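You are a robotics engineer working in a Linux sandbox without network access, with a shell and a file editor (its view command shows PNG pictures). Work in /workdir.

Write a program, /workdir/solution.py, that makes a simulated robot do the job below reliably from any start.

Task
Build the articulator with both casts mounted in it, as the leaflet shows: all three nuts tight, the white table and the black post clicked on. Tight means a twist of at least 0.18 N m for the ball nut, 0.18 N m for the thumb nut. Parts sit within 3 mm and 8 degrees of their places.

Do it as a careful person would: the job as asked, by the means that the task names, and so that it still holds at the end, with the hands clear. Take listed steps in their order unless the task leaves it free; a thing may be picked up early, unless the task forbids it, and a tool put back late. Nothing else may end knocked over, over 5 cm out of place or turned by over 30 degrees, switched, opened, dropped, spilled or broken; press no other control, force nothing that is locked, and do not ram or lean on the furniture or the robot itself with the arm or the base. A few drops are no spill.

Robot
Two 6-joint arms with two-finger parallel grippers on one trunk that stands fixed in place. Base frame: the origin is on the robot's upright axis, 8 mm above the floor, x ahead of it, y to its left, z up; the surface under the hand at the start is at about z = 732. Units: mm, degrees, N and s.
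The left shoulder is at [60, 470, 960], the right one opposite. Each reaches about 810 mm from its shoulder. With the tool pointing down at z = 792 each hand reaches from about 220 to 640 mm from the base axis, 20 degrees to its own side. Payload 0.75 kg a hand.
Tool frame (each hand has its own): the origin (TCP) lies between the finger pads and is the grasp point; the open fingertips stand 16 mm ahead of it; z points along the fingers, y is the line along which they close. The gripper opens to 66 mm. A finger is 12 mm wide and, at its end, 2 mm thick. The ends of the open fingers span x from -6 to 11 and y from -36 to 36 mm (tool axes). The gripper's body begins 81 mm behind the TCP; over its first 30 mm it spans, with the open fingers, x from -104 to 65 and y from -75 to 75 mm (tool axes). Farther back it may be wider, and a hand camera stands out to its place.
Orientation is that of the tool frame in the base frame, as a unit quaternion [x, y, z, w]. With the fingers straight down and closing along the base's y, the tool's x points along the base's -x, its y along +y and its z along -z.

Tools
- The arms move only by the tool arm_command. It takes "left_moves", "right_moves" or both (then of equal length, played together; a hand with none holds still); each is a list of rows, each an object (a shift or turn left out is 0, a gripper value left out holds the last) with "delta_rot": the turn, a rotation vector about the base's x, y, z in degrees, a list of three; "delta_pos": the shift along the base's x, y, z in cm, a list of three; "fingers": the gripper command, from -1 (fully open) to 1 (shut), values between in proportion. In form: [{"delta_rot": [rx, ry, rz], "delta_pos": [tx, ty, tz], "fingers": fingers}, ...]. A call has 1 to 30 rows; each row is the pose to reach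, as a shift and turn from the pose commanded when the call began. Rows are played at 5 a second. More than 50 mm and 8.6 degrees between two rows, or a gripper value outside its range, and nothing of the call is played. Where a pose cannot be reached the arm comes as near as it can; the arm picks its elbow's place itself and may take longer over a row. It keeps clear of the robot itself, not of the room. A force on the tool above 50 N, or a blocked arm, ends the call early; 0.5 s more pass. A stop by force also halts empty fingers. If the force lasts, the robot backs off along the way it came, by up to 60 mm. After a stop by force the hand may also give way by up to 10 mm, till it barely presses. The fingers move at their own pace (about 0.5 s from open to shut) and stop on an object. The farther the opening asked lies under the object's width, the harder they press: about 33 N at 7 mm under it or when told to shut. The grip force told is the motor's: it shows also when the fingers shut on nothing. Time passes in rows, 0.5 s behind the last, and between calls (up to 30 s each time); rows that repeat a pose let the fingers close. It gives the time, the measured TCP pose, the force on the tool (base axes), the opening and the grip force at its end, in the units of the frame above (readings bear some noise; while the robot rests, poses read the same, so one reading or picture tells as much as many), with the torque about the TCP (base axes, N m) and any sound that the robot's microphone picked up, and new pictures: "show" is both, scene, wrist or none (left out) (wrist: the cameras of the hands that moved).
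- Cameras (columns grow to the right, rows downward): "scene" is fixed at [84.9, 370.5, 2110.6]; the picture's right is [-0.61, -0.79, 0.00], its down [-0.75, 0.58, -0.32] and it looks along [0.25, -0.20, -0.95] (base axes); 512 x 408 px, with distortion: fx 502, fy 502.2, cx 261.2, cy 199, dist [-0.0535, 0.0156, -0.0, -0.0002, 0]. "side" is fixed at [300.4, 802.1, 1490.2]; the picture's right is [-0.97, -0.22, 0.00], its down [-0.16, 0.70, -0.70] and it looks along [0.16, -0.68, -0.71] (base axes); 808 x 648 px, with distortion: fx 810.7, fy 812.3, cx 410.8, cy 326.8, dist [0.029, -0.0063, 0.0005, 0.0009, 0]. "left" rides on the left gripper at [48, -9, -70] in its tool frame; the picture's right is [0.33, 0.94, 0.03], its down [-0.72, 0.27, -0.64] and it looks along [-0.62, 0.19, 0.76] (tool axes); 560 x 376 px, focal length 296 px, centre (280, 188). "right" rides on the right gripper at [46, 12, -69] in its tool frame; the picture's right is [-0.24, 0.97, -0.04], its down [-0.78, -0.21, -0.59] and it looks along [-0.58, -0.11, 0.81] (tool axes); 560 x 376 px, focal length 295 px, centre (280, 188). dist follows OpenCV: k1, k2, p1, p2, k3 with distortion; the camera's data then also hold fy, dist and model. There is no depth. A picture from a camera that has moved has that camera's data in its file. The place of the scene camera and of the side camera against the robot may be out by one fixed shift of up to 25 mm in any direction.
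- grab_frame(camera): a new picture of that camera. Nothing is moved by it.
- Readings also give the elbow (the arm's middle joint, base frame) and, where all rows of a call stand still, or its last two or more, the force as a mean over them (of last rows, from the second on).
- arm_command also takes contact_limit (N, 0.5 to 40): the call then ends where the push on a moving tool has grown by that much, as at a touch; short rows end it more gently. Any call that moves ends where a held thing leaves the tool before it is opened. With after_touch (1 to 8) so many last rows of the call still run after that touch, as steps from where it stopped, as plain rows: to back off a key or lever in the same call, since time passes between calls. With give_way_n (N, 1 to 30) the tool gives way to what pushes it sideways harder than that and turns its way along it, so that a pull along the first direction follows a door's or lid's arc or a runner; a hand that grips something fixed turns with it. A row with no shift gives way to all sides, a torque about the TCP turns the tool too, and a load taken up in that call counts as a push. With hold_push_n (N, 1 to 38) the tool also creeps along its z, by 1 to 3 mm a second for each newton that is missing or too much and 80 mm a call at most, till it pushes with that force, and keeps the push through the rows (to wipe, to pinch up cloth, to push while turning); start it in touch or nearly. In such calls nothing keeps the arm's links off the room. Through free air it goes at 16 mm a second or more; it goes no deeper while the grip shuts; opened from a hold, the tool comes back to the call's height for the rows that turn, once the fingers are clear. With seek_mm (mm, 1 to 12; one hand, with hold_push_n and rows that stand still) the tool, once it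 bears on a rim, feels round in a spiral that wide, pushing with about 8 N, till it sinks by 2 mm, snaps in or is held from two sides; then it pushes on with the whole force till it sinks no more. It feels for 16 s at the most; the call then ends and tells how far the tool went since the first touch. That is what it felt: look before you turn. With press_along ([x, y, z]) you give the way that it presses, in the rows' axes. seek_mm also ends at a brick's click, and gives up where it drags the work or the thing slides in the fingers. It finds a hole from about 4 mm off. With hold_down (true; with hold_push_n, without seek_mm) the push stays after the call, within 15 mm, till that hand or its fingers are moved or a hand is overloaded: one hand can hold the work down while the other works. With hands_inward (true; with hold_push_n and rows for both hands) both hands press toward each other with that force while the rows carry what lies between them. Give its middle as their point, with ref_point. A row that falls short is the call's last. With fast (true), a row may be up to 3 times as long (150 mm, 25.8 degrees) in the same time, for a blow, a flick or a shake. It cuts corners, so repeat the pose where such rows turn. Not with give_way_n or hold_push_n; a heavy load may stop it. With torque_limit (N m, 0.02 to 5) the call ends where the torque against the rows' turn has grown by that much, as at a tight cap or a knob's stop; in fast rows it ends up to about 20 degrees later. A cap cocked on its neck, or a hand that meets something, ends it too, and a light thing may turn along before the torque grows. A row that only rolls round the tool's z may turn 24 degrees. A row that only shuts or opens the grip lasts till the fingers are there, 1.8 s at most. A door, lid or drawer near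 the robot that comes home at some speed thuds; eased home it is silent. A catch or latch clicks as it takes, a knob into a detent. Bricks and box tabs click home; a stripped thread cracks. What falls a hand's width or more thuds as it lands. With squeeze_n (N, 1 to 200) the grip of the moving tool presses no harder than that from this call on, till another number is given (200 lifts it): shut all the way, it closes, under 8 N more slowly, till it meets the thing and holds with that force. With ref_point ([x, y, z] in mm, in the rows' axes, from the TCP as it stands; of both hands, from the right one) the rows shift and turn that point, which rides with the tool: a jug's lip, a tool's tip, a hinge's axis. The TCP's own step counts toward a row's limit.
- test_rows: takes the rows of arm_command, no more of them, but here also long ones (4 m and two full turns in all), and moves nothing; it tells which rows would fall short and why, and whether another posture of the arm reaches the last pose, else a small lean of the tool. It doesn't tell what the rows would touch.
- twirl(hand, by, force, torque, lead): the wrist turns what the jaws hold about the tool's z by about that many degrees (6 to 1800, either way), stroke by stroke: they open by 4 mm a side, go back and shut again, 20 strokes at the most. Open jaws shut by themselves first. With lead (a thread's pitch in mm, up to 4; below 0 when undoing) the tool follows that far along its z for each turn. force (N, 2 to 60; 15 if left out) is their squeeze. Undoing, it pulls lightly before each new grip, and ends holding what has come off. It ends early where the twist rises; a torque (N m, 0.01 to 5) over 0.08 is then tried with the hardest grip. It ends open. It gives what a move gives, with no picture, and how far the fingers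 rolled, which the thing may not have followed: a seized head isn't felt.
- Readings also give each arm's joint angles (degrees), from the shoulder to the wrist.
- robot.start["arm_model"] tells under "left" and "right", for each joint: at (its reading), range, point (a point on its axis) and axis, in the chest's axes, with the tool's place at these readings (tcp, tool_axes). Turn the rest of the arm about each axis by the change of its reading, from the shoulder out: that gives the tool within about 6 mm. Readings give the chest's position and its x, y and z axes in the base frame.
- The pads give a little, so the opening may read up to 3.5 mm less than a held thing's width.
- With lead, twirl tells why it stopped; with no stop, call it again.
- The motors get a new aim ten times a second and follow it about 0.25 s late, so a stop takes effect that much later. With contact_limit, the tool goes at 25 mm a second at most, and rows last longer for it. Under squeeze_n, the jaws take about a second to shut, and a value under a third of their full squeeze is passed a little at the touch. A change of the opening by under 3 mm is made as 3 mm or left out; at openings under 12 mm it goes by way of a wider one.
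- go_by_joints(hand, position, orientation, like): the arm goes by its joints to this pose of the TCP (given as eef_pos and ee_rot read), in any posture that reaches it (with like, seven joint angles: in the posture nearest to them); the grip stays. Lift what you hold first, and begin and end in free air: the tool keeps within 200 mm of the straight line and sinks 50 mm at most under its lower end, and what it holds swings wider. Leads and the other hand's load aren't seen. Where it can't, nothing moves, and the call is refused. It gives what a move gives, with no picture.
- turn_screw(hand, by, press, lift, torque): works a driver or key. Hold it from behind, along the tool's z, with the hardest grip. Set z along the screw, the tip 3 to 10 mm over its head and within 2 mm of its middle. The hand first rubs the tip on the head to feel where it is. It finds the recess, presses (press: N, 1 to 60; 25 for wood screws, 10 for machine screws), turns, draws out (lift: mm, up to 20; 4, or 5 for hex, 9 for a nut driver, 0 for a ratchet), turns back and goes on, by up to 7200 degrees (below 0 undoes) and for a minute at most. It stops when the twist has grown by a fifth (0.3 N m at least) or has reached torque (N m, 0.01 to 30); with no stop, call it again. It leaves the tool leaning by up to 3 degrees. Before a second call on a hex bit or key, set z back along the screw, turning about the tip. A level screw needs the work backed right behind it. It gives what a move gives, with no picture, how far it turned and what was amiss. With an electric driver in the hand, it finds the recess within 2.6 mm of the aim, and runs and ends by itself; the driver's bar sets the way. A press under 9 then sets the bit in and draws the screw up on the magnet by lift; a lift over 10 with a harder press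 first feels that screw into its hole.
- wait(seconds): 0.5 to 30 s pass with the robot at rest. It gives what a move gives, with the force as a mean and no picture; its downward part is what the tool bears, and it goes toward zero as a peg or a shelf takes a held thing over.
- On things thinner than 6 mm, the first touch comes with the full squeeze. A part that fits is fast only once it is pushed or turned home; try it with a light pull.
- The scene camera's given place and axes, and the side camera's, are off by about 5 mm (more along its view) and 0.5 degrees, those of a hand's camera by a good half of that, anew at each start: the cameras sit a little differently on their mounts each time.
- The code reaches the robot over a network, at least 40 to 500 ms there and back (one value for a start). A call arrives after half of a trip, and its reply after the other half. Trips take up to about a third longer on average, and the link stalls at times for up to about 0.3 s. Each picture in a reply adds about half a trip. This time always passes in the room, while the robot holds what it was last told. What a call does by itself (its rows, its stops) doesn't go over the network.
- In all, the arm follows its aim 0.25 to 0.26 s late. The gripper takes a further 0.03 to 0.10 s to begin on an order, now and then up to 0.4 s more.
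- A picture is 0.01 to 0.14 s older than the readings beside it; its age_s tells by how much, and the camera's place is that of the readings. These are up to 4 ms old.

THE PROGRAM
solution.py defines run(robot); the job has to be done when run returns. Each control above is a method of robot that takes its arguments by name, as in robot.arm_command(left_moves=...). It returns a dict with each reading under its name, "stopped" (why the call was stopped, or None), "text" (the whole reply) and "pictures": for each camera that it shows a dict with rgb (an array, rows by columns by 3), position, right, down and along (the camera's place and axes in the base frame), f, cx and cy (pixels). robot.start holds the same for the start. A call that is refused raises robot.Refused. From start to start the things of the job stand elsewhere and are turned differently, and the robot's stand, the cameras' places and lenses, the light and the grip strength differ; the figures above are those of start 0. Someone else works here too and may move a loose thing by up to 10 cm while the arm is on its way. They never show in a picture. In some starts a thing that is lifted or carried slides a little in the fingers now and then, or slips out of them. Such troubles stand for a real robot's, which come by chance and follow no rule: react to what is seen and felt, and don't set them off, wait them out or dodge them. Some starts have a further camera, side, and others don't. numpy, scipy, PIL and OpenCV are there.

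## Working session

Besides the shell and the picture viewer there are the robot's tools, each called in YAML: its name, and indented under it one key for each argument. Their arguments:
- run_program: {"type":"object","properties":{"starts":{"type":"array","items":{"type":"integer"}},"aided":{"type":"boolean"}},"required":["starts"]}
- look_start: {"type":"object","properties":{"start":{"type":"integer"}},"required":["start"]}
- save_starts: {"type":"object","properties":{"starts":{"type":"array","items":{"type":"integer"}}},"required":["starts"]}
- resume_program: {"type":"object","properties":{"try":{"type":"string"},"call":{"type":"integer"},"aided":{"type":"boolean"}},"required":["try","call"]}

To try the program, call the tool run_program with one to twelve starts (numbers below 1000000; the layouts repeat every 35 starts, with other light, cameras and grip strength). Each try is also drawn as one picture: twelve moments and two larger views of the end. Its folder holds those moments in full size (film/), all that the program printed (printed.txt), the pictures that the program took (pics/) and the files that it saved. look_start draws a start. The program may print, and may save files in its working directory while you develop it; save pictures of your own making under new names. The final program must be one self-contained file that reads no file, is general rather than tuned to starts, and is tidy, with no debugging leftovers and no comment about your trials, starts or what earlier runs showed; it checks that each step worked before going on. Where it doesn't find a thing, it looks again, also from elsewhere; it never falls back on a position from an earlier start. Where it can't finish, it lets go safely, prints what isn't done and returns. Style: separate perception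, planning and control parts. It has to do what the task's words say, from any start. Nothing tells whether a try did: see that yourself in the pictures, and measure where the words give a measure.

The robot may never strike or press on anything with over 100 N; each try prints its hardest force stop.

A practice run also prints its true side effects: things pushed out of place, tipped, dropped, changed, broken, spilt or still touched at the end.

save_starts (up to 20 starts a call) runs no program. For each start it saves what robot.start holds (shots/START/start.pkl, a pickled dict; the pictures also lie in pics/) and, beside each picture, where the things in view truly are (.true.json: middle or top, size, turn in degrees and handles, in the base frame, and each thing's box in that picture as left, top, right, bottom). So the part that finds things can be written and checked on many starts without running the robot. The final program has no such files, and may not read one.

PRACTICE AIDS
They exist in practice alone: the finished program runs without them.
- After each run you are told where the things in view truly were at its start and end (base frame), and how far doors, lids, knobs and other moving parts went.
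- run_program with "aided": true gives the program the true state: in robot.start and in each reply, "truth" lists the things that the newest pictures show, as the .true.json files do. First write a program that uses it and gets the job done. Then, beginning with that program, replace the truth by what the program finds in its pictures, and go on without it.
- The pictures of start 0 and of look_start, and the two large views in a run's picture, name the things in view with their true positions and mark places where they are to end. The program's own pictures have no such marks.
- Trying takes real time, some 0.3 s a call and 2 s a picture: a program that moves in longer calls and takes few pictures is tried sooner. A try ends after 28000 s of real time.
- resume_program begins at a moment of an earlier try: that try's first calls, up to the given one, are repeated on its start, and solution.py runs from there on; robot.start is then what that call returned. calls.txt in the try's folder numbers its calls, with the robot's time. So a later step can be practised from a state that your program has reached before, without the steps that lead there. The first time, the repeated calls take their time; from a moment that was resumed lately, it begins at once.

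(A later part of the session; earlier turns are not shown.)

```bash
cd /workdir && W=200 ./lg 7_start131 596 706 "settle"
```

```text
 596 look frame 1.25 bel (401.9 -25.1 799.5) y15 t0 | d (-4.9 3.1 -0.5) y15 t0
 596 look blue cast 0.20 bel (401.9 -23.4 835.6) y14 t0.7 | d (-4.9 3.4 -0.6) y15 t0 inframe (0.5 0 63) loc (0.2 -0.5 62.9)
 596 DUMP == red plate t 1640.8 real 2261
 596 pick right red plate lean -8 tilt 0 q [ 39. 16. 138. 2. 35. 0.]
 598 look red plate 0.65 bel (247.8 -315.2 763.2) y113 t0 | d (-3.8 2.2 -1.2) y112 t0
 599 look red plate 0.60 bel (247.9 -315.2 763.1) y113 t0 | d (-3.9 2.2 -1.1) y112 t0
 604 shut 53.6 F(6.1 2.8 1.3) T05 w52.3 tip(248.5 -315.2 753)
 605 burden 0 
 605 look red plate 0.36 bel (246.6 -316.6 792.3) y114 t0.5 | d (-4.6 2.6 -0.3) y112 t0
 605 insert
 605 hover
 607 look red plate 0.34 bel (402 -25 904.9) y15 t0.2 | d (-5 3 0.1) y13 t0
 607 look frame 0.38 bel (402 -25.1 799.3) y15 t0 | d (-5 3.1 -0.3) y15 t0
 608 look red plate 0.35 bel (400.8 -25 874.5) y15 t0.3 | d (-4.8 3 -0.5) y14 t0
 608 look frame 0.27 bel (402 -25.1 799.3) y15 t0 | d (-5 3.1 -0.3) y15 t0
 615 lower True (0.5 -1.2 -0.6) lean -8 tilt 0 F(5.3 6.2 9.1) T0.08 w52.3 tip(403.1 -25 855)
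 615 let_go
 618 look frame 0.85 bel (402 -25.1 799.3) y15 t0 | d (-5 3.1 -0.3) y15 t0
 618 look red plate 0.46 bel (402.3 -23.4 865.1) y14 t0.1 | d (-4.3 2.4 -0.1) y13 t0 inframe (1.2 -1.2 99.4) loc (0.7 -0.3 99.2)
 618 DUMP == upper arm t 1691.6 real 2308
 618 pick left upper arm lean 8 tilt -0 q [-37. 36. 93. 9. 47. -44.]
 620 look upper arm 0.57 bel (478.2 199.1 773.8) y93 t0.4 | d (-6.2 1.9 0.2) y93 t0
 621 look upper arm 0.53 bel (478.2 199.1 773.8) y93 t0.3 | d (-6.2 1.9 0.2) y93 t0
 623 shut 27.8 F(-8.2 6.3 3.1) T05 w27.4 tip(457.4 196.5 764)
 624 burden 1.3 
 624 look upper arm 0.30 bel (478.3 197.2 801.4) y93 t0.4 | d (-6.3 1.8 0.6) y93 t0
 624 insert
 624 hover
 625 look upper arm 0.32 bel (401.2 -24.3 926.6) y15 t0.3 | d (-5.2 2.3 -0.6) y15 t0
 625 look frame 0.13 bel (402 -25 799.3) y15 t0 | d (-5 3 -0.3) y15 t0
 626 look upper arm 0.31 bel (401.3 -23.4 896.3) y14 t0.2 | d (-5.3 3.4 -0.3) y15 t1
 626 look frame 0.08 bel (401 -23.8 799.3) y14 t0 | d (-4 1.8 -0.3) y15 t0
 632 ASTRAY left [-0. -0.3 -0.3 -0. -0.5 -0.1] [ 0.1 -0.5 0.1 -0. 0.3 -0.2] [-54. 46. 50. -1. 80. 23.]
 634 look upper arm 0.31 bel (402.3 -22.7 886.9) y14 t0.7 | d (-5.3 2.7 -0.9) y14 t0
 634 wiggle F(4.5 -5.4 2.1) T02 w27.4 tip(397.1 -1.6 876.4)
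 635 wiggled F(-12.3 16.4 -3.6) T0.02 w27.4 tip(399.6 -4.8 877.9)
 637 look upper arm 0.27 bel (401.4 -22.2 882.2) y14 t0.2 | d (-4.4 3.2 -0.2) y14 t0
 638 wiggle F(3.3 -5.4 2.2) T02 w27.4 tip(396.8 -1.8 864.9)
 639 wiggled F(-13.7 15.4 -0.8) T0.24 w27.4 tip(399.2 -4.3 866.8)
 641 lower False (0.9 -2.6 28.5) lean 9 tilt 1 F(-2 2 -8.6) T0.01 w27.4 tip(397 -3.4 890)
 642 look upper arm 0.31 bel (402.7 -23.5 903.1) y14 t0.8 | d (-4.7 2.5 -0.1) y14 t0
 642 look frame 0.09 bel (401.8 -24 799.3) y14 t0 | d (-3.8 2 -0.3) y14 t0
 650 look upper arm 0.29 bel (402.5 -22.6 883.7) y14 t0.6 | d (-4.5 2.6 0.3) y15 t0
 651 lower True (0.2 -0.8 0.2) lean 9 tilt 0 F(2.6 -5.1 1.4) T0.05 w27.4 tip(396.7 -1.9 862)
 651 let_go
 654 look frame 0.59 bel (402.5 -24.7 799.3) y15 t0 | d (-4.5 2.7 -0.3) y14 t0
 654 look upper arm 0.34 bel (402.6 -22.9 871.2) y14 t0.1 | d (-4.6 2.9 -0.2) y15 t0 inframe (0.5 -0.1 109.1) loc (0.5 -0.4 108.2)
 654 DUMP == thumb nut t 1773 real 2428
 654 pick right thumb nut lean 0 tilt 0 q [ 53. 30. 108. 2. 42. 127.]
 656 look thumb nut 0.72 bel (302.8 -144.5 756) y-0 t0 | d (-4.8 2.5 -1) y-67 t0
 657 look thumb nut 0.67 bel (302.9 -144.4 755.9) y-0 t0 | d (-4.9 2.4 -0.9) y-67 t0
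 659 shut 25.8 F(0.1 0 4.9) T03 w24.4 tip(302.7 -143.9 752.3)
 660 burden 0 
 660 look thumb nut 0.36 bel (303.2 -143.8 785.6) y0 t0.4 | d (-4.2 1.8 -0.6) y-67 t0
 660 screw
 660 hover
 663 look thumb nut 0.37 bel (402.8 -22.9 917.2) y-69 t0.5 | d (-4.8 2.9 -0.2) y-136 t0
 663 look frame 0.70 bel (402.3 -24.7 799.3) y14 t0 | d (-4.3 2.7 -0.3) y14 t0
 663 look thumb nut 0.37 bel (402.7 -22.4 917.4) y-69 t0.4 | d (-4.7 2.4 -0.4) y-136 t0
 663 look frame 0.70 bel (402.2 -24.7 799.3) y14 t0 | d (-4.2 2.7 -0.3) y14 t0
 664 look thumb nut 0.37 bel (401.2 -24.1 889.6) y-69 t0.5 | d (-5.2 2.1 -0.6) y-136 t1
 664 look frame 0.53 bel (402.1 -24.7 799.3) y14 t0 | d (-4.1 2.7 -0.3) y14 t0
 671 lower True (1.2 0.8 0.3) lean -0 tilt -0 F(7.9 8.5 2.3) T0.03 w24.3 tip(404 -21.9 883.3)
 674 spin True 163 F(-0.6 -1.4 -1.8) T0.05 w24.3 tip(404 -20.6 886.2)
 678 look frame 1.10 bel (402.2 -24.5 799.3) y14 t0 | d (-4.2 2.5 -0.3) y14 t0
 678 look thumb nut 0.43 bel (403.3 -22.5 884.9) y14 t0.1 | d (-5.3 3.5 -1.9) y-95 t0 inframe (0.7 1 123.7) loc (1.5 -0.2 125.1)
 684 shut 25.8 F(14.8 17.3 1.1) T0.06 w24.1 tip(404.4 -20.9 882.4)
 686 spin True 163 F(-8.8 -11.5 -4.2) T0.05 w24.1 tip(403.5 -20.5 885.1)
 690 look frame 0.98 bel (402.4 -24.4 799.4) y14 t0 | d (-4.4 3.4 -0.4) y15 t0
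 690 look thumb nut 0.42 bel (403.3 -22.5 883.5) y14 t0 | d (-4.3 3.5 -1.5) y-58 t0 inframe (1.4 -0.2 122.7) loc (1.3 -0.3 123.8)
 694 shut 25.8 F(13.2 17.4 0.2) T0.03 w24.4 tip(403.7 -22.6 880.7)
 696 spin True 163 F(-9 -13.3 -4) T0.03 w24.4 tip(403.4 -21.2 887.3)
 700 look frame 0.19 bel (402.6 -24.8 799.4) y14 t0 | d (-4.6 3.8 -0.4) y15 t0
 700 look thumb nut -0.21 bel (402.8 -23 882.6) y14 t0 | d (-43.8 26 -8.6) y-10 t31 inframe (-30.5 30.4 114.9) loc (0.6 -0.2 122.9)
 700 TROUBLE the thumb nut has come off
 700 recover
 705 DUMP == thumb nut t 1925 real 2728
 705 search
```

```bash
cd /workdir && awk '$1>=663 && $1<=701' runs/037_start131/aims.txt | awk '{printf "%s s%s ok%s | lead", $1,$2,$3; for(i=0;i<6;i++) printf " %6.2f", $(4+i)-$(10+i); printf " | q"; for(i=0;i<6;i++) printf " %7.2f", $(10+i); printf " | F %s %s %s T %s %s %s\n", $16,$17,$18,$19,$20,$21}'; rm -f view/a.png; cat dev/show.py; ls runs/037_start131 | grep -E "o06[789]|o070"
```

```text
663 s0 ok1 | lead   0.08  -0.31  -0.96   0.10   0.12  -0.14 | q   52.30   47.61   40.10    2.10   92.90 -164.60 | F -13.7 -16.3 -3.9 T 0.22 -0.08 0.0
664 s0 ok1 | lead   0.12  -2.76  -0.12   0.00  -0.36   0.10 | q   52.28   47.04   46.47    2.20   87.20 -164.60 | F 13.4 17.8 1.4 T -0.21 0.08 0.01
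665 s0 ok1 | lead   0.12  -2.64  -1.05  -0.18   0.02   0.22 | q   52.30   46.96   46.37    2.20   86.70 -164.60 | F 5.3 6.9 -3.2 T -0.2 0.16 0.03
666 s0 ok1 | lead   0.03  -0.75   0.29   0.09  -0.34   0.12 | q   52.39   47.36   46.08    1.90   87.51 -164.50 | F -7.6 -9.4 -1.0 T 0.1 -0.15 -0.01
667 s0 ok1 | lead  -0.08  -3.07   0.12   0.26  -0.64   0.12 | q   52.39   47.36   46.32    2.10   87.34 -164.50 | F 6.3 7.7 -2.1 T -0.06 0.01 0.04
668 s0 ok1 | lead  -0.11  -3.02   0.13  -0.10  -0.63   0.12 | q   52.40   47.22   46.33    2.10   87.22 -164.50 | F 9.5 11.6 0.0 T -0.11 0.18 -0.03
669 s0 ok1 | lead  -0.06  -3.08   0.15  -0.12  -0.72   0.22 | q   52.32   47.22   46.33    2.11   87.22 -164.60 | F 6.4 8.2 -2.2 T -0.01 0.06 0.01
670 s0 ok1 | lead   0.07  -3.00   0.18  -0.12  -0.50   0.12 | q   52.19   47.09   46.31    2.10   86.91 -164.50 | F 11.3 15.3 0.6 T -0.15 0.17 0.01
671 s0 ok1 | lead   0.31  -1.70   0.58   0.04  -0.64   0.11 | q   52.23   47.09   46.91    2.11   85.92 -164.50 | F 7.9 8.5 2.3 T -0.17 0.2 0.03
674 s0 ok1 | lead   0.03  -1.49  -0.35   0.12  -0.08   0.47 | q   52.31   46.84   46.81    1.70   85.79  163.20 | F -0.6 -1.4 -1.8 T 0.17 -0.13 0.05
675 s0 ok1 | lead   0.11  -1.72  -0.37  -0.02  -0.14   0.17 | q   52.31   46.83   46.72    1.80   85.70  163.50 | F 7.8 10.9 0.3 T -0.18 0.18 0.0
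676 s0 ok1 | lead   0.12  -1.71  -0.07  -0.02  -0.55   0.17 | q   52.30   46.82   46.42    1.80   86.11  163.50 | F -7.6 -10.2 -4.7 T 0.2 -0.11 0.01
677 s0 ok1 | lead   0.08  -2.86  -0.94   0.07  -0.01   0.14 | q   52.33   46.64   45.01    1.81   87.58  163.50 | F -1.3 -2.4 -5.2 T 0.21 -0.13 0.01
678 s0 ok1 | lead   0.06  -0.70  -0.22  -0.21  -0.03  -0.05 | q   52.20   47.73   43.22    2.60   89.10 -164.90 | F -0.7 -0.6 1.9 T -0.11 -0.02 -0.03
679 s0 ok1 | lead   0.06  -0.28  -0.58   0.14   0.21  -0.09 | q   52.49   48.09   45.40    1.80   87.00 -164.60 | F 1.5 1.1 3.4 T -0.05 0.17 0.02
680 s0 ok1 | lead  -0.12  -0.48  -1.08   0.03   0.37  -0.27 | q   52.40   48.31   44.94    2.20   87.33 -164.70 | F -11.5 -15.7 -2.1 T 0.13 -0.21 -0.02
681 s0 ok1 | lead  -0.10  -1.80  -0.35   0.09  -0.16  -0.33 | q   52.34   48.40   44.20    1.92   87.90 -164.70 | F 1.5 2.7 -0.8 T -0.06 0.13 -0.01
682 s0 ok1 | lead   0.01  -3.05   0.43  -0.09  -0.43   0.21 | q   52.21   48.42   44.41    2.30   87.70 -165.30 | F 12.3 17.0 0.9 T -0.24 0.05 0.03
683 s0 ok1 | lead   0.20  -3.07   0.36  -0.16  -0.29   0.29 | q   52.27   48.39   44.62    2.19   87.52 -164.80 | F 13.8 16.9 0.8 T -0.15 0.19 0.04
684 s0 ok1 | lead   0.17  -3.05   0.27  -0.07  -0.20   0.19 | q   52.30   48.37   44.71    2.10   87.43 -164.70 | F 14.8 17.3 1.1 T -0.14 0.2 0.06
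686 s0 ok1 | lead  -0.08  -1.31  -0.58   0.38  -0.11   0.44 | q   52.46   47.92   45.01    1.39   87.40  163.00 | F -8.8 -11.5 -4.2 T 0.13 -0.17 0.05
687 s0 ok1 | lead   0.06  -1.75  -0.28  -0.02  -0.24   0.24 | q   52.48   47.92   45.02    1.39   87.51  163.20 | F -5.6 -5.4 -3.6 T 0.16 -0.18 -0.01
688 s0 ok1 | lead   0.09  -1.76  -0.27   0.09  -0.12   0.24 | q   52.45   47.93   45.01    1.28   87.39  163.20 | F 5.7 7.6 3.1 T -0.12 0.21 -0.02
689 s0 ok1 | lead   0.06  -2.87  -0.89  -0.02   0.17   0.11 | q   52.46   47.71   43.82    1.29   88.72  163.20 | F -0.2 -0.8 -5.8 T 0.18 -0.07 0.04
690 s0 ok1 | lead  -0.06  -1.72  -0.07  -0.04  -0.26  -0.17 | q   52.33   47.69   44.40    2.21   89.11 -164.80 | F -2.8 -3.1 -0.9 T 0.09 -0.02 -0.05
691 s0 ok1 | lead   0.00  -1.09   0.41  -0.04  -0.82   0.03 | q   52.16   49.04   44.52    2.19   87.89 -165.00 | F -11.8 -13.7 -2.2 T -0.08 0.01 -0.02
692 s0 ok1 | lead   0.28  -3.52   0.37  -0.06  -0.38   0.06 | q   52.12   48.91   44.71    2.21   87.30 -165.00 | F 6.1 6.9 -3.3 T 0.21 -0.1 0.01
693 s0 ok1 | lead   0.22  -3.14   0.11  -0.13  -0.03  -0.03 | q   52.20   48.38   45.04    2.20   87.35 -164.90 | F 12.7 17.8 0.2 T -0.07 0.12 0.01
694 s0 ok1 | lead   0.20  -3.05  -0.07  -0.04  -0.01  -0.03 | q   52.22   48.29   45.22    2.11   87.33 -164.90 | F 13.2 17.4 0.2 T -0.03 0.1 0.03
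696 s0 ok1 | lead  -0.05  -1.34  -0.06   0.16  -0.54   0.43 | q   52.36   47.70   45.02    1.59   87.62  162.80 | F -9.0 -13.3 -4.0 T 0.04 -0.09 0.03
697 s0 ok1 | lead   0.07  -1.93  -0.16   0.15  -0.35   0.03 | q   52.38   47.71   44.92    1.39   87.72  163.20 | F 3.4 3.9 -0.9 T -0.19 0.2 0.05
698 s0 ok1 | lead   0.07  -1.89  -0.63   0.15   0.26   0.03 | q   52.38   47.67   45.39    1.39   87.11  163.20 | F 10.6 14.1 2.1 T -0.19 0.12 0.0
699 s0 ok1 | lead   0.11  -2.05  -0.47  -0.04   0.00   0.10 | q   52.37   47.69   43.80    1.39   88.50  163.20 | F 2.9 2.5 -1.1 T -0.13 0.03 0.02
700 s0 ok1 | lead   0.06  -0.63  -0.18   0.18  -0.20  -0.10 | q   52.21   47.77   44.58    2.00   88.79 -164.90 | F 0.9 1.1 2.0 T -0.12 0.05 -0.02
701 s0 ok1 | lead   0.13  -1.92  -0.33  -0.10  -0.07  -0.10 | q   52.19   47.78   44.58    2.10   88.59 -164.90 | F 5.7 7.6 0.4 T -0.21 0.09 0.05
from common import *
import sys
# show.py run_start n n n [run_start n n]
fs=[]
for a in sys.argv[1:]:
    if not a.isdigit(): d=sorted(glob.glob(f'/workdir/runs/*{a}'))[-1]
    else: fs.append(sorted(glob.glob(f'{d}/o{int(a):04d}*'))[-1])
k=float(os.environ.get('K',.5)); save(grid([np.array(Image.open(f)) for f in fs],min(len(fs),3 if k<=.5 else 2),k,[os.path.basename(f) for f in fs]),'a.png')
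o0678_frame.jpg
o0678_thumb.jpg
o0690_frame.jpg
o0690_thumb.jpg
o0700_frame.jpg
o0700_thumb.jpg
```

```bash
cd /workdir; cd dev && OPENBLAS_NUM_THREADS=1 python show.py 7_start131 664 678 690 700
```

```text
(no output)
```

View /workdir/view/a.png

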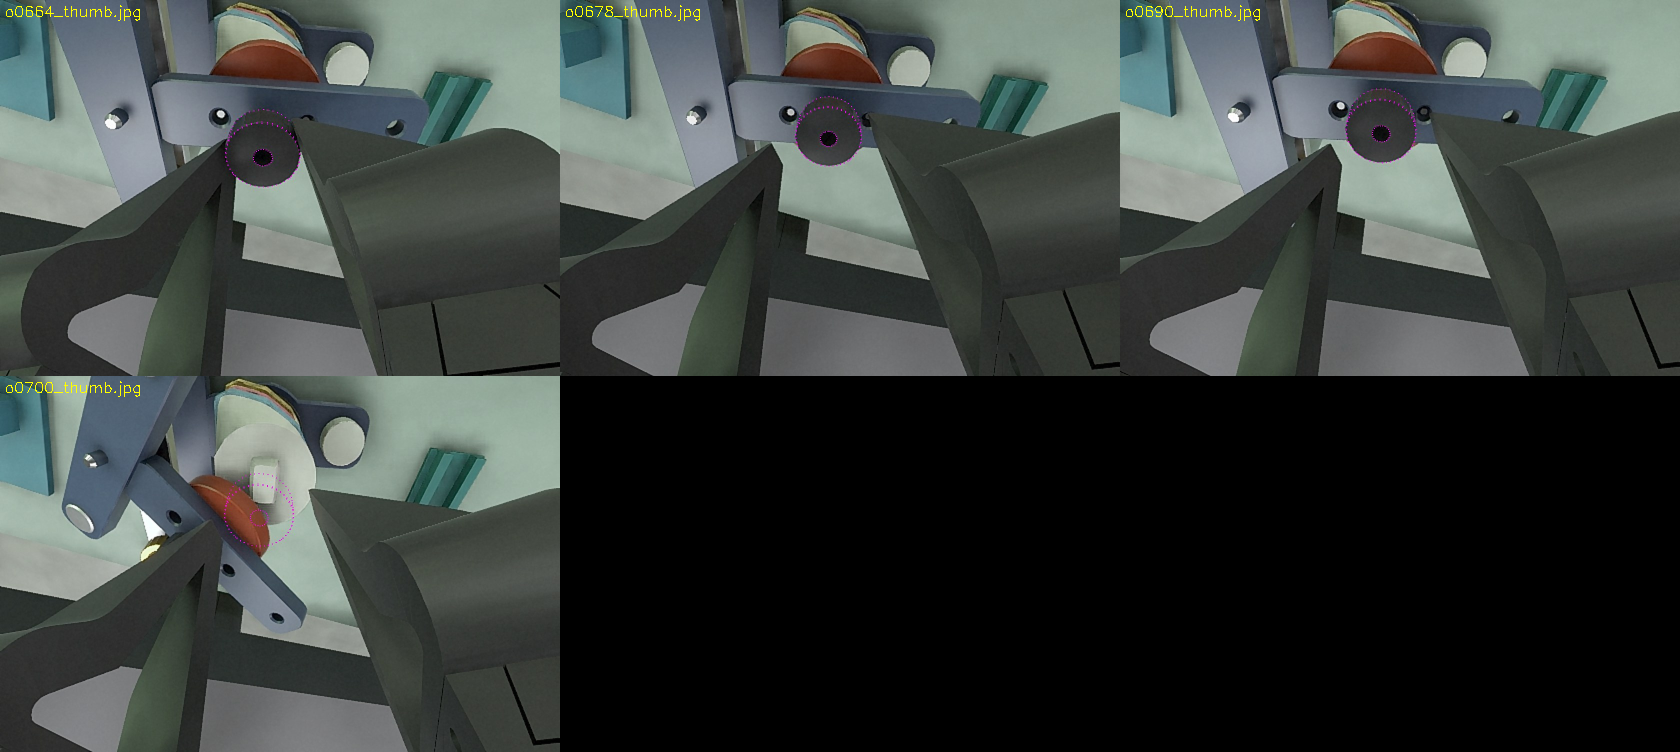

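```bash
cd /workdir && grep -n "DUMP\|TROUBLE\|INJECT" runs/037_start130/log.txt | cut -c1-120 | tail -22; grep -n "DUMP\|TROUBLE\|INJECT" runs/037_start132/log.txt | cut -c1-150 | tail -22
```

```text
440: 599 DUMP == red plate t 1706.3 real 2228
452: 607   INJECTED red plate (356.6 -189.7 891.4)
453: 607   TROUBLE injected drop of red plate
455: 612 DUMP == red plate t 1733.6 real 2249
480: 639 DUMP == upper arm t 1839.2 real 2338
492: 649   INJECTED upper arm (496.9 28.0 904.0)
493: 649   TROUBLE injected drop of upper arm
495: 649 DUMP == upper arm t 1859.2 real 2360
557: 737  TROUBLE the upper arm does not go in
566: 751 DUMP == upper arm t 2131.9 real 2856
601: 802 DUMP == thumb nut t 2290.2 real 3054
662: 880 DUMP == black post t 2527.8 real 3597
673: 887  INJECTED black post (593.6 -100.1 869.7)
674: 887  TROUBLE injected drop of black post
676: 892 DUMP == black post t 2556.1 real 3620
728: 972   TROUBLE the frame has been moved
737: 985 DUMP == black post t 2886.6 real 3894
780:1097 TROUBLE the black post does not sit right
782:1097 DUMP == black post t 3409.0 real 4578
792:1106 TROUBLE the black post has not clicked
794:1106 DUMP == black post t 3455.2 real 4615
805:1159  TROUBLE the black post is nowhere to be seen
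307: 386 DUMP == yellow cast t 1230.7 real 1849
327: 407 DUMP == wax bite t 1285.6 real 1897
347: 424 DUMP == blue cast t 1342.6 real 1953
367: 443 DUMP == red plate t 1396.7 real 1998
379: 453   INJECTED red plate (569.6 -204.3 889.6)
380: 453   TROUBLE injected drop of red plate
382: 458 DUMP == red plate t 1426.7 real 2017
407: 482 DUMP == upper arm t 1515.9 real 2082
458: 542  TROUBLE the left arm was stopped: stopped in row 3 (left hand): the arm was blocked; the commanded pose is now the measured one
462: 544   TROUBLE the left arm was stopped: stopped in row 5 (left hand): the force on the tool passed its limit at 50 N (the readings are from after
466: 546   TROUBLE the left arm was stopped: stopped in row 5 (left hand): the force on the tool passed its limit at 50 N (the readings are from after
476: 561 DUMP == upper arm t 1705.5 real 2388
481: 565 DUMP == red plate t 1730.7 real 2404
486: 592  TROUBLE the red plate is nowhere to be seen
488: 592 DUMP == red plate t 1836.3 real 2477
493: 618  TROUBLE the red plate is nowhere to be seen
495: 618 DUMP == red plate t 1935.4 real 2548
500: 644  TROUBLE the red plate is nowhere to be seen
502: 644 DUMP == red plate t 2034.2 real 2619
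507: 670  TROUBLE the red plate is nowhere to be seen
509: 670 DUMP == red plate t 2133.5 real 2690
514: 696  TROUBLE the red plate is nowhere to be seen
```

```bash
cd /workdir && W=175 ./lg 7_start130 628 880 "settle\|look frame"
```

```text
 628 shut 51 F(3.9 2.9 -0.7) T06 w49.8 tip(345.4 -199.6 747)
 629 burden 0 
 629 look red plate 0.27 bel (347 -198.8 789.4) y43 t0.3 | d (3 5.8 0.6) y44 t0
 629 insert
 629 hover
 632 look red plate 0.29 bel (418 -146.1 901.7) y-108 t0.3 | d (2 6.1 0.3) y-107 t0
 633 look red plate 0.32 bel (415.3 -145.7 868.6) y-108 t0.3 | d (2.7 5.7 0.4) y-107 t0
 636 lower True (0.7 0.7 -0.4) lean 0 tilt -0 F(3.9 3.8 13.8) T01 w49.8 tip(416.7 -144.8 844.4)
 636 let_go
 639 look red plate 0.37 bel (416.5 -145.5 857.7) y-108 t0.2 | d (2.5 6.5 0.3) y-107 t0 inframe (-1.9 0.7 100) loc (-1.2 1.1 99.5)
 639 DUMP == upper arm t 1839.2 real 2338
 639 pick right upper arm lean 30 tilt -0 q [49. 62. 47. 5. 39. -7.]
 640 look upper arm 0.51 bel (516.3 64.8 771.1) y142 t0.2 | d (0.7 6.2 0.9) y143 t0
 641 look upper arm 0.45 bel (516.3 64.9 771.2) y142 t0.2 | d (0.7 6.1 0.8) y143 t0
 646 shut 26.5 F(-12 -14.3 1.7) T04 w26 tip(505 49.6 764.4)
 647 burden 1.5 
 647 look upper arm 0.19 bel (516.4 64.4 795.6) y143 t0.1 | d (0.6 6.6 0.4) y143 t0
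 647 insert
 647 hover
 648 !! heard: thud
 649 INJECTED upper arm (496.9 28 904)
 649 TROUBLE injected drop of upper arm
 649 recover
 649 DUMP == upper arm t 1859.2 real 2360
 649 search
 654 suspects (416.9 -16 14) (326.9 -103 6) (359.9 92 24)
 662 found 0.74 bel (391.2 -73.6 760.9) y-57 t1.2 | d (1.8 6.6 -1.9) y123 t177
 663 look red plate 0.35 bel (416.5 -145 857.3) y-108 t1.4 | d (2.5 6 0.7) y-107 t0 inframe (-1.9 0.7 100) loc (-1.5 1.2 99.2)
 663 pick right upper arm lean 8 tilt -9 q [ 53. 48. 72. -10. 55. 26.]
 664 look upper arm 0.18 bel (391.7 -73.7 761.6) y-57 t1.7 | d (1.3 6.7 -2.6) y123 t177
 665 look upper arm 0.15 bel (395 -75.9 761.5) y-57 t1.9 | d (-2 8.9 -2.5) y123 t177
 671 shut 26.5 F(2.3 3.3 5.3) T02 w27.2 tip(412.9 -63.5 756.2)
 672 burden 1.8 
 672 look upper arm 0.05 bel (392.6 -76.3 794) y-55 t4.9 | d (2.4 5.3 -9) y125 t176
 672 insert
 672 hover
 673 look upper arm 0.08 bel (416.7 -145.7 916.5) y-109 t0.4 | d (3.3 5.7 -9.5) y72 t178
 674 look upper arm 0.10 bel (416.6 -146.1 886.9) y-109 t0.4 | d (3.4 5.1 -9.9) y72 t178
 678 look upper arm 0.07 bel (416.7 -145.9 872.6) y-109 t0.8 | d (3.3 4.9 -9.6) y72 t178
 679 wiggle F(1.4 1.8 10.8) T04 w26.5 tip(441.7 -152.2 858.7)
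 680 wiggled F(-11.7 -8.3 5.1) T0.21 w26.3 tip(442.6 -150.6 859.2)
 682 lower False (4 2.1 21.5) lean 12 tilt -4 F(-1.1 -0.9 -8.1) T0.07 w26.3 tip(443.4 -151.3 876.5)
 683 look upper arm 0.08 bel (416.8 -144.7 885.2) y-108 t4.4 | d (4.2 4.7 -9.2) y73 t174
 687 look upper arm 0.08 bel (417.2 -145.6 872.6) y-108 t0.3 | d (3.8 5.6 -9.6) y73 t178
 688 wiggle F(3.4 4.8 15.9) T-0.11 w26.2 tip(442 -151.2 858.2)
 689 wiggled F(-12.1 -8.4 5) T0.15 w26 tip(442.4 -149.9 858.4)
 691 lower False (2.6 2.7 22.6) lean 8 tilt -2 F(-0.7 -1.4 -7.3) T0.03 w26 tip(441.8 -150.4 877.5)
 692 look upper arm 0.08 bel (413.8 -145.2 887.4) y-108 t4.1 | d (4.2 5.2 -9.4) y73 t174
 699 look upper arm 0.08 bel (415 -144.3 871) y-108 t0.2 | d (4 5.3 -10) y72 t177
 700 wiggle F(1.2 1.3 12.7) T06 w26 tip(439.3 -150.3 858.5)
 701 wiggled F(-11.9 -7.8 5) T01 w26 tip(441.2 -149.9 858.3)
 703 lower False (2.8 2.6 22.4) lean 5 tilt 0 F(-0.9 -1.3 -7.9) T0 w26 tip(440 -149.7 877)
 704 look upper arm 0.08 bel (417.8 -146.2 886.2) y-109 t2.8 | d (4.2 5.2 -10.2) y72 t175
 709 look upper arm 0.09 bel (420.8 -144.1 880.7) y-108 t0.7 | d (3.2 5.1 -9.7) y72 t178
 709 wiggle F(2.8 2.1 13.6) T0.1 w26 tip(443 -151.4 870.5)
 710 wiggled F(-10.1 -6.8 2) T0.01 w26 tip(445.5 -150.7 870.8)
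 712 look upper arm 0.08 bel (420.6 -143.1 881) y-109 t1 | d (3.4 5.1 -9) y72 t177
 713 lower False (2.9 3.7 26.2) lean 3 tilt 2 F(-0.8 -1.3 -6.6) T01 w26 tip(443.8 -149.8 880.3)
 714 look upper arm 0.10 bel (416 -145.3 887.1) y-108 t0.5 | d (4 5.3 -10.1) y73 t178
 722 look upper arm 0.08 bel (419.5 -141.3 880.5) y-108 t2.8 | d (3.5 5.3 -9.5) y73 t178
 722 wiggle F(5.6 4.4 14) T0.07 w26 tip(442.5 -148.4 869.2)
 723 wiggled F(-10.8 -8.3 4) T0.04 w26 tip(446.3 -148 870)
 725 look upper arm 0.08 bel (421.3 -141.1 881.4) y-109 t1.2 | d (3.7 6.1 -9.4) y72 t177
 726 lower False (5.9 3.7 24.5) lean 7 tilt 2 F(-1 -1.4 -7.2) T0.06 w26 tip(446 -147.8 878.4)
 727 look upper arm 0.08 bel (417.9 -145.4 888.9) y-108 t0.1 | d (4.1 5.4 -9.9) y73 t177
 733 look upper arm 0.08 bel (416.9 -146.6 872.5) y-108 t0.1 | d (4.1 4.6 -9.5) y73 t177
 734 wiggle F(0.4 0.1 11.1) T-0.2 w26 tip(441.1 -153.7 858.7)
 735 wiggled F(-9.4 -5.8 3.2) T02 w26 tip(443 -153.2 858.5)
 737 lower False (3.8 2.1 25.4) lean 8 tilt 1 F(-0.8 -0.6 -7.4) T0.02 w26 tip(442.9 -152.4 879.8)
 737 TROUBLE the upper arm does not go in
 737 recover
 738 put_down
 740 look upper arm 0.09 bel (528.4 -496.3 788.7) y-1 t5.9 | d (4.6 9.3 -8.7) y180 t174
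 741 look upper arm 0.08 bel (528.3 -493.8 764.3) y-0 t0.1 | d (5.7 8.8 -9.3) y-180 t179
 748 lower True (4.2 -0.4 4.6) lean 2 tilt -0 F(-4.1 -0.4 12.2) T0 w26 tip(530.8 -471 751.9)
 748 let_go
 751 look upper arm 0.15 bel (530.6 -492.3 756.9) y1 t0 | d (6.4 6.3 -5.9) y-179 t175
 751 DUMP == upper arm t 2131.9 real 2856
 751 search
 755 suspects (531.6 -534 6) (480.6 -435 6) (591.6 -438 6)
 761 found 0.91 bel (530.2 -494.6 758.6) y0 t3.2 | d (6.8 8.6 -7.6) y-179 t175
 763 look red plate 0.32 bel (416.9 -145.6 857) y-108 t2 | d (4.1 5.6 1) y-109 t0 inframe (-1.3 2 100.1) loc (-1.7 1.9 98.9)
 763 pick right upper arm lean -3 tilt 0 q [-2. 39. 90. 7. 49. 83.]
 765 look upper arm 0.27 bel (530.2 -494.7 758.7) y0 t3.4 | d (6.8 8.7 -7.7) y-179 t175
 766 look upper arm 0.24 bel (530.2 -494.7 758.9) y0 t3.5 | d (6.8 8.7 -7.9) y-179 t175
 771 shut 26.5 F(-5.6 1.5 -0.4) T04 w26 tip(529 -472.1 749.9)
 772 burden 0 
 772 look upper arm 0.11 bel (528.4 -494.9 788.5) y-0 t3.9 | d (6.6 7.9 -8.5) y-179 t175
 772 insert
 772 hover
 775 look upper arm 0.09 bel (417.4 -144.5 919) y-109 t0.4 | d (2.6 5.5 -9) y72 t179
 776 look upper arm 0.10 bel (416.8 -146.6 886.5) y-108 t0.3 | d (3.2 5.6 -8.5) y72 t179
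 783 look upper arm 0.10 bel (416.3 -146 871.9) y-108 t0.1 | d (2.7 6 -8.9) y72 t179
 784 wiggle F(-0.7 1.1 10.5) T-0.15 w26 tip(438.8 -151.9 857.9)
 785 wiggled F(-12.6 -8.1 2.8) T07 w26 tip(440.7 -151.8 857.7)
 787 lower False (2.6 0.8 23) lean -0 tilt -0 F(-0.3 -0.9 -6.9) T02 w26 tip(440.3 -152.1 876.1)
 788 look upper arm 0.09 bel (417.4 -144.3 887.5) y-108 t1.9 | d (3.6 5.3 -8.5) y72 t176
 796 look upper arm 0.08 bel (417.1 -145.7 872.7) y-108 t0.2 | d (2.9 5.7 -8.7) y72 t178
 797 wiggle F(2.9 3.6 11) T02 w26 tip(438.8 -151.8 856.7)
 798 wiggled F(-12.6 -8.6 2.2) T07 w26 tip(439.7 -152.5 856.4)
 799 lower True (1.4 0.5 2.5) lean 2 tilt -1 F(0.6 1.1 10.4) T-0.17 w26 tip(439 -152.3 855.8)
 799 let_go
 802 look upper arm 0.15 bel (417.7 -144.9 864.4) y-109 t5.6 | d (4.3 5.9 -8.4) y72 t173 inframe (-2.5 2.5 101.6) loc (-2.1 2.6 109.7)
 802 DUMP == thumb nut t 2290.2 real 3054
 802 pick right thumb nut lean 0 tilt 0 q [59. 43. 82. 3. 53. 58.]
 803 look thumb nut 0.69 bel (306.4 -42.4 753.3) y-0 t0 | d (2.6 4.4 -0.3) y95 t0
 804 look thumb nut 0.63 bel (306.4 -42.5 753.3) y-0 t0 | d (2.6 4.5 -0.3) y95 t0
 809 shut 24.5 F(5.9 8.7 2.3) T0.04 w23.2 tip(306.5 -42.5 750.8)
 810 burden 0 
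 810 look thumb nut 0.33 bel (306.3 -42.3 783.6) y-1 t0.5 | d (2.7 5.3 0.4) y95 t1
 810 screw
 810 hover
 813 look thumb nut 0.30 bel (417.7 -144.6 906.8) y-156 t0.2 | d (2.3 5.6 0.2) y-59 t0
 813 look thumb nut 0.30 bel (417.7 -144.4 906.7) y-156 t0.2 | d (2.3 5.4 0.3) y-59 t0
 814 look thumb nut 0.32 bel (417.2 -146 880.8) y-156 t0 | d (2.8 6 0.2) y-59 t0
 819 lower True (0 -0.7 -1.2) lean 0 tilt 0 F(2.1 1.5 3.8) T0.03 w23.2 tip(417.5 -145.8 874.6)
 822 spin True 163 F(2.6 2.2 -1.2) T0.04 w23.2 tip(417 -145.7 873.9)
 826 look thumb nut 0.38 bel (417.3 -145.8 875.2) y-113 t0.1 | d (1.7 5.8 -0.2) y-25 t0 inframe (-0.6 0.1 124.1) loc (-1.7 1.6 124.4)
 829 shut 24.5 F(2.7 1.9 4.9) T0.03 w23 tip(418.5 -145.7 873.5)
 831 spin True 162 F(0.9 1.4 -1.7) T0.02 w23 tip(418.9 -144.1 873.7)
 835 look thumb nut 0.43 bel (417.1 -145.8 874.1) y-120 t0.1 | d (2.9 5.8 -0.1) y8 t1 inframe (-0.9 1.1 123.1) loc (-2.7 1.3 123.3)
 837 shut 24.5 F(3.3 2.5 6.4) T0.04 w23 tip(417.6 -145.1 872.5)
 839 spin True 163 F(4.1 3.2 -0.5) T0.09 w23 tip(417.8 -143.8 872.5)
 843 look thumb nut 0.38 bel (415.7 -144.7 873.4) y-126 t0.3 | d (3.3 5.7 0.6) y43 t2 inframe (-1.6 -0.2 123.1) loc (-2.1 1 122.6)
 846 shut 24.5 F(-3.6 -4.3 0.9) T0.03 w23 tip(416.7 -144.3 870)
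 848 spin True 162 F(4.5 4.4 -0.2) T0.07 w23 tip(416.5 -142.6 870)
 852 look thumb nut 0.34 bel (417.1 -142.8 872.8) y-125 t1.3 | d (2.9 5.8 1.2) y75 t3 inframe (-3.9 0.1 123) loc (-2.7 2.2 121.9)
 854 shut 24.5 F(-6.3 -6 0.4) T0.02 w23 tip(417.2 -142.7 871.1)
 856 spin True 162 F(1.6 0.7 -2) T0.03 w23 tip(417.4 -141.4 871.1)
 860 look thumb nut 0.38 bel (417.6 -142.2 872.2) y-125 t1.8 | d (3.4 6.2 0.8) y108 t3 inframe (-5.1 0.8 122) loc (-2.7 2 121.3)
 862 shut 24.5 F(3.1 1.7 3.8) T0.02 w23.1 tip(419.3 -141.7 871.7)
 864 spin True 163 F(-0.9 -1.8 -1.5) T0.04 w23 tip(418.6 -140.7 872.6)
 868 look thumb nut 0.35 bel (419.8 -142.2 872.1) y-124 t4.3 | d (3.2 6.2 0.9) y139 t7 inframe (-5.8 2.7 122) loc (-2.7 3.3 121.2)
 871 shut 24.5 F(-0.1 0.4 0.2) T0.01 w23.2 tip(420.8 -141.2 871.5)
 872 !! stopped in row 17 (right hand): the torque grew by the amount asked; the commanded pose is now the measured one 
 872 spin False -37 F(1.6 1.2 5.1) T05 w23.2 tip(419.4 -143.1 872.4)
 872 tighten
 873 spin True -32 F(0.3 1 21.3) T0.23 w23.2 tip(418.2 -144 871.2)
 874 spin True -28 F(-1.2 -0.6 20.2) T0.22 w23.2 tip(417.7 -144.4 870.7)
 875 spin True -25 F(2.4 3 20.4) T0.29 w23.2 tip(417.1 -145.5 869.5)
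 876 spin True -21 F(-1.2 -1.1 18.9) T0.33 w23.2 tip(417 -145.6 868.5)
 876 let_go
 879 look thumb nut 0.32 bel (415.3 -142.7 871.9) y-130 t1.5 | d (2.7 5.7 0.1) y4 t2 inframe (-3.2 -1.8 121) loc (-1.5 2.3 120.9)
 880 look thumb nut 0.38 bel (415.8 -142.4 871.9) y-122 t1.1 | d (2.2 5.4 0.1) y4 t2 inframe (-3.2 -1.8 121) loc (-1.2 0.8 120.9)
 880 DUMP == black post t 2527.8 real 3597
 880 pick right black post lean 30 tilt 4 q [ 43. 66. 40. -19. 48. 51.]
```

```bash
cd /workdir && W=175 ./lg 7_start132 470 561 "settle"
```

```text
 470 look red plate 0.58 bel (590.5 -219.9 748.2) y158 t0.3 | d (-3.5 4.9 -1.2) y-22 t0
 475 shut 50.4 F(16.1 8.5 -0.1) T0.02 w49.3 tip(591.7 -219.4 736.8)
 476 burden 0 
 476 look red plate 0.24 bel (590.4 -218.5 777.8) y157 t0.4 | d (-3.4 4.5 -0.8) y-22 t0
 476 insert
 476 hover
 477 look red plate 0.28 bel (420.5 -92.4 885.7) y162 t0.3 | d (-3.5 3.4 0.3) y-17 t1
 477 look frame 0.50 bel (421.7 -89.5 782.1) y162 t0 | d (-3.7 3.5 -0.1) y163 t0
 478 look red plate 0.27 bel (420.4 -92.2 854.1) y162 t0 | d (-3.4 3.2 -0.1) y-17 t0
 478 look frame 0.38 bel (421.7 -89.5 782.2) y162 t0 | d (-3.7 3.5 -0.2) y163 t0
 479 lower True (0.7 0.4 -0.5) lean 8 tilt 0 F(4.4 4.9 11) T07 w49.3 tip(422.3 -91.7 832)
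 479 let_go
 482 look frame 0.94 bel (421.7 -89.5 782.2) y162 t0 | d (-3.7 3.5 -0.2) y163 t0
 482 look red plate 0.31 bel (420.8 -91.6 844) y162 t0.4 | d (-3.8 3.6 0) y-17 t0 inframe (0.4 0.4 99.8) loc (0.2 0.5 99.2)
 482 DUMP == upper arm t 1515.9 real 2082
 482 pick left upper arm lean 45 tilt 3 q [ -52. 41. 101. 75. 44. -123.]
 484 look upper arm 0.31 bel (449.5 166.1 759.2) y-85 t0.2 | d (-6.5 2.9 0.8) y-84 t0
 485 look upper arm 0.20 bel (449.4 166 759.5) y-84 t0.1 | d (-6.4 3 0.5) y-84 t0
 487 shut 26.2 F(-5.3 5.2 3.6) T03 w25.9 tip(472.6 167.9 755.4)
 488 burden 3.3 
 488 look upper arm 0.12 bel (447.8 165.8 782.5) y-82 t2.1 | d (-5.8 3.2 0.5) y-81 t2
 488 insert
 488 hover
 490 look upper arm 0.14 bel (421 -92.9 907.9) y162 t0.6 | d (-4 3.9 -0.9) y163 t0
 490 look frame 0.00 bel (421.7 -89.5 782.2) y162 t0 | d (-3.7 3.5 -0.2) y163 t0
 491 look upper arm 0.20 bel (422 -92.3 874.7) y162 t0.1 | d (-4 4.3 0.3) y163 t0
 491 look frame 0.21 bel (421.5 -89.7 782.2) y163 t0 | d (-3.5 3.7 -0.2) y163 t0
 493 ASTRAY left [-0. -0.7 0.1 -0. 0. 0.3] [ 0.1 -0.4 0.1 0.1 -0.1 -0.2] [-48. 61. 35. -39. 65. 67.]
 496 ASTRAY left [ 0. -0.6 -0.1 -0.1 0.3 -0.1] [-0. -0.4 0. -0. -0.1 -0.1] [-48. 61. 35. -39. 65. 67.]
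 499 look upper arm 0.14 bel (420 -91.2 860.8) y163 t0.2 | d (-4 3.2 0.2) y164 t0
 500 wiggle F(6.3 -7 -3.1) T-0.16 w25.9 tip(415.1 -115.1 857.9)
 501 wiggled F(-12.6 13.8 -3.9) T0.1 w25.9 tip(419.1 -118.4 877.1)
 503 lower False (-1.1 3 10.4) lean 45 tilt 1 F(13.3 -16.5 -14.9) T0.13 w25.9 tip(412.9 -111.1 857.6)
 504 look upper arm 0.14 bel (420.4 -90.8 869.1) y163 t0.8 | d (-4.4 3.8 -0.1) y164 t1
 504 look frame 0.28 bel (422.5 -89.7 782.2) y162 t0 | d (-4.5 3.7 -0.2) y163 t0
 508 ASTRAY left [-0.1 0.6 0.3 0.1 -0.5 -0. ] [-0.1 0.4 0. 0.1 -0.1 -0. ] [-48. 62. 32. -40. 68. 67.]
 512 look upper arm 0.14 bel (422.1 -92.1 866.3) y163 t0.8 | d (-4.1 4.1 -0.3) y163 t1
 512 wiggle F(-2.4 2.1 -1.3) T08 w25.9 tip(415.4 -114.4 863)
 513 wiggled F(-14.8 15.6 -3.5) T0.18 w25.9 tip(418.2 -117.5 867.4)
 515 look upper arm 0.13 bel (422.6 -93.3 867.4) y163 t1.1 | d (-3.6 3.3 -0.4) y163 t1
 516 lower False (0.9 -1.8 22.1) lean 46 tilt 2 F(3.2 -3.9 -9.9) T0.11 w25.9 tip(415.5 -116.1 869.2)
 517 look upper arm 0.14 bel (420.4 -90.1 867.9) y163 t0.6 | d (-4.4 3.1 0.1) y163 t1
 517 look frame 0.34 bel (422.8 -89.6 782.2) y162 t0 | d (-4.8 3.6 -0.2) y163 t0
 522 look upper arm 0.14 bel (423.3 -91.3 868.5) y162 t0.9 | d (-4.3 3.3 -0.5) y163 t1
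 522 wiggle F(1.3 -0.6 0.4) T-0.14 w25.9 tip(416.3 -113.7 865.2)
 523 wiggled F(-15.1 15.7 -3.1) T0.15 w25.9 tip(418.8 -116.5 870.2)
 525 look upper arm 0.13 bel (423.8 -91.7 867.6) y162 t1.8 | d (-3.8 3.7 -0.6) y163 t2
 526 lower False (1.5 -1.8 24.5) lean 47 tilt 1 F(7.1 -7.3 -10.4) T0.09 w25.9 tip(416.5 -114.8 871)
 527 look upper arm 0.14 bel (420.8 -92.4 869.9) y162 t0.8 | d (-3.8 3.4 0.1) y163 t1
 527 look frame 0.22 bel (422.8 -89.8 782.2) y162 t0 | d (-4.8 3.8 -0.2) y163 t0
 529 ASTRAY left [ 0. -0.4 -0.1 0.2 0.1 0. ] [ 0. -0. -0.9 0.2 0.7 -0.2] [-47. 63. 33. -44. 66. 70.]
 535 look upper arm 0.13 bel (420.5 -92.3 860.3) y162 t0 | d (-4.5 3.3 -0.3) y163 t0
 536 wiggle F(0.8 -1.5 -2.6) T-0.14 w25.9 tip(415.4 -117.5 860.1)
 537 wiggled F(-15.1 16.4 -3.2) T0.12 w25.9 tip(418.2 -121.4 877.5)
 539 lower False (0.3 1 11.5) lean 48 tilt 0 F(13.5 -14.9 -15) T0.11 w25.9 tip(414.7 -114.7 858.6)
 540 look upper arm 0.06 bel (423 -91.5 871.9) y162 t6.7 | d (-4 3.5 -0.9) y163 t7
 540 look frame 0.13 bel (422.7 -89.9 782.2) y162 t0 | d (-4.7 3.9 -0.2) y163 t0
 541 ASTRAY left [-0. -1.1 -0.5 0.3 0.3 -0.3] [ 0. -0.5 0.5 -0.3 -0.2 0.2] [-46. 62. 41. -54. 62. 79.]
 542 !! stopped in row 3 (left hand): the arm was blocked; the commanded pose is now the measured one 
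 542 TROUBLE the left arm was stopped: stopped in row 3 (left hand): the arm was blocked; the commanded pose is now the measured one
 542 recover
 543 put_down
 544 !! stopped in row 5 (left hand): the force on the tool passed its limit at 50 N (the readings are from after the stop); the commanded pose is now the measured one 
 544 TROUBLE the left arm was stopped: stopped in row 5 (left hand): the force on the tool passed its limit at 50 N (the readings are from after the stop); the commanded pose 
 544 recover
 545 put_down
 546 !! stopped in row 5 (left hand): the force on the tool passed its limit at 50 N (the readings are from after the stop); the commanded pose is now the measured one 
 546 TROUBLE the left arm was stopped: stopped in row 5 (left hand): the force on the tool passed its limit at 50 N (the readings are from after the stop); the commanded pose 
 546 recover
 547 put_down
 548 !! heard: thud, thud
 550 look upper arm 0.06 bel (523.8 388.2 774.7) y2 t5.8 | d (-8.8 4.8 -0.7) y1 t7
 551 look upper arm 0.07 bel (522.3 386.7 746.9) y0 t0.5 | d (-8.3 4.3 0.1) y0 t1
 558 lower True (2 -0.1 -0.9) lean 50 tilt -1 F(-10.7 4.1 2.8) T0.11 w25.6 tip(523.9 409.4 743.1)
 558 let_go
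 561 look upper arm 0.28 bel (524.5 388.8 745.1) y-0 t0 | d (-8.5 3.2 -1.1) y0 t0
 561 DUMP == upper arm t 1705.5 real 2388
```

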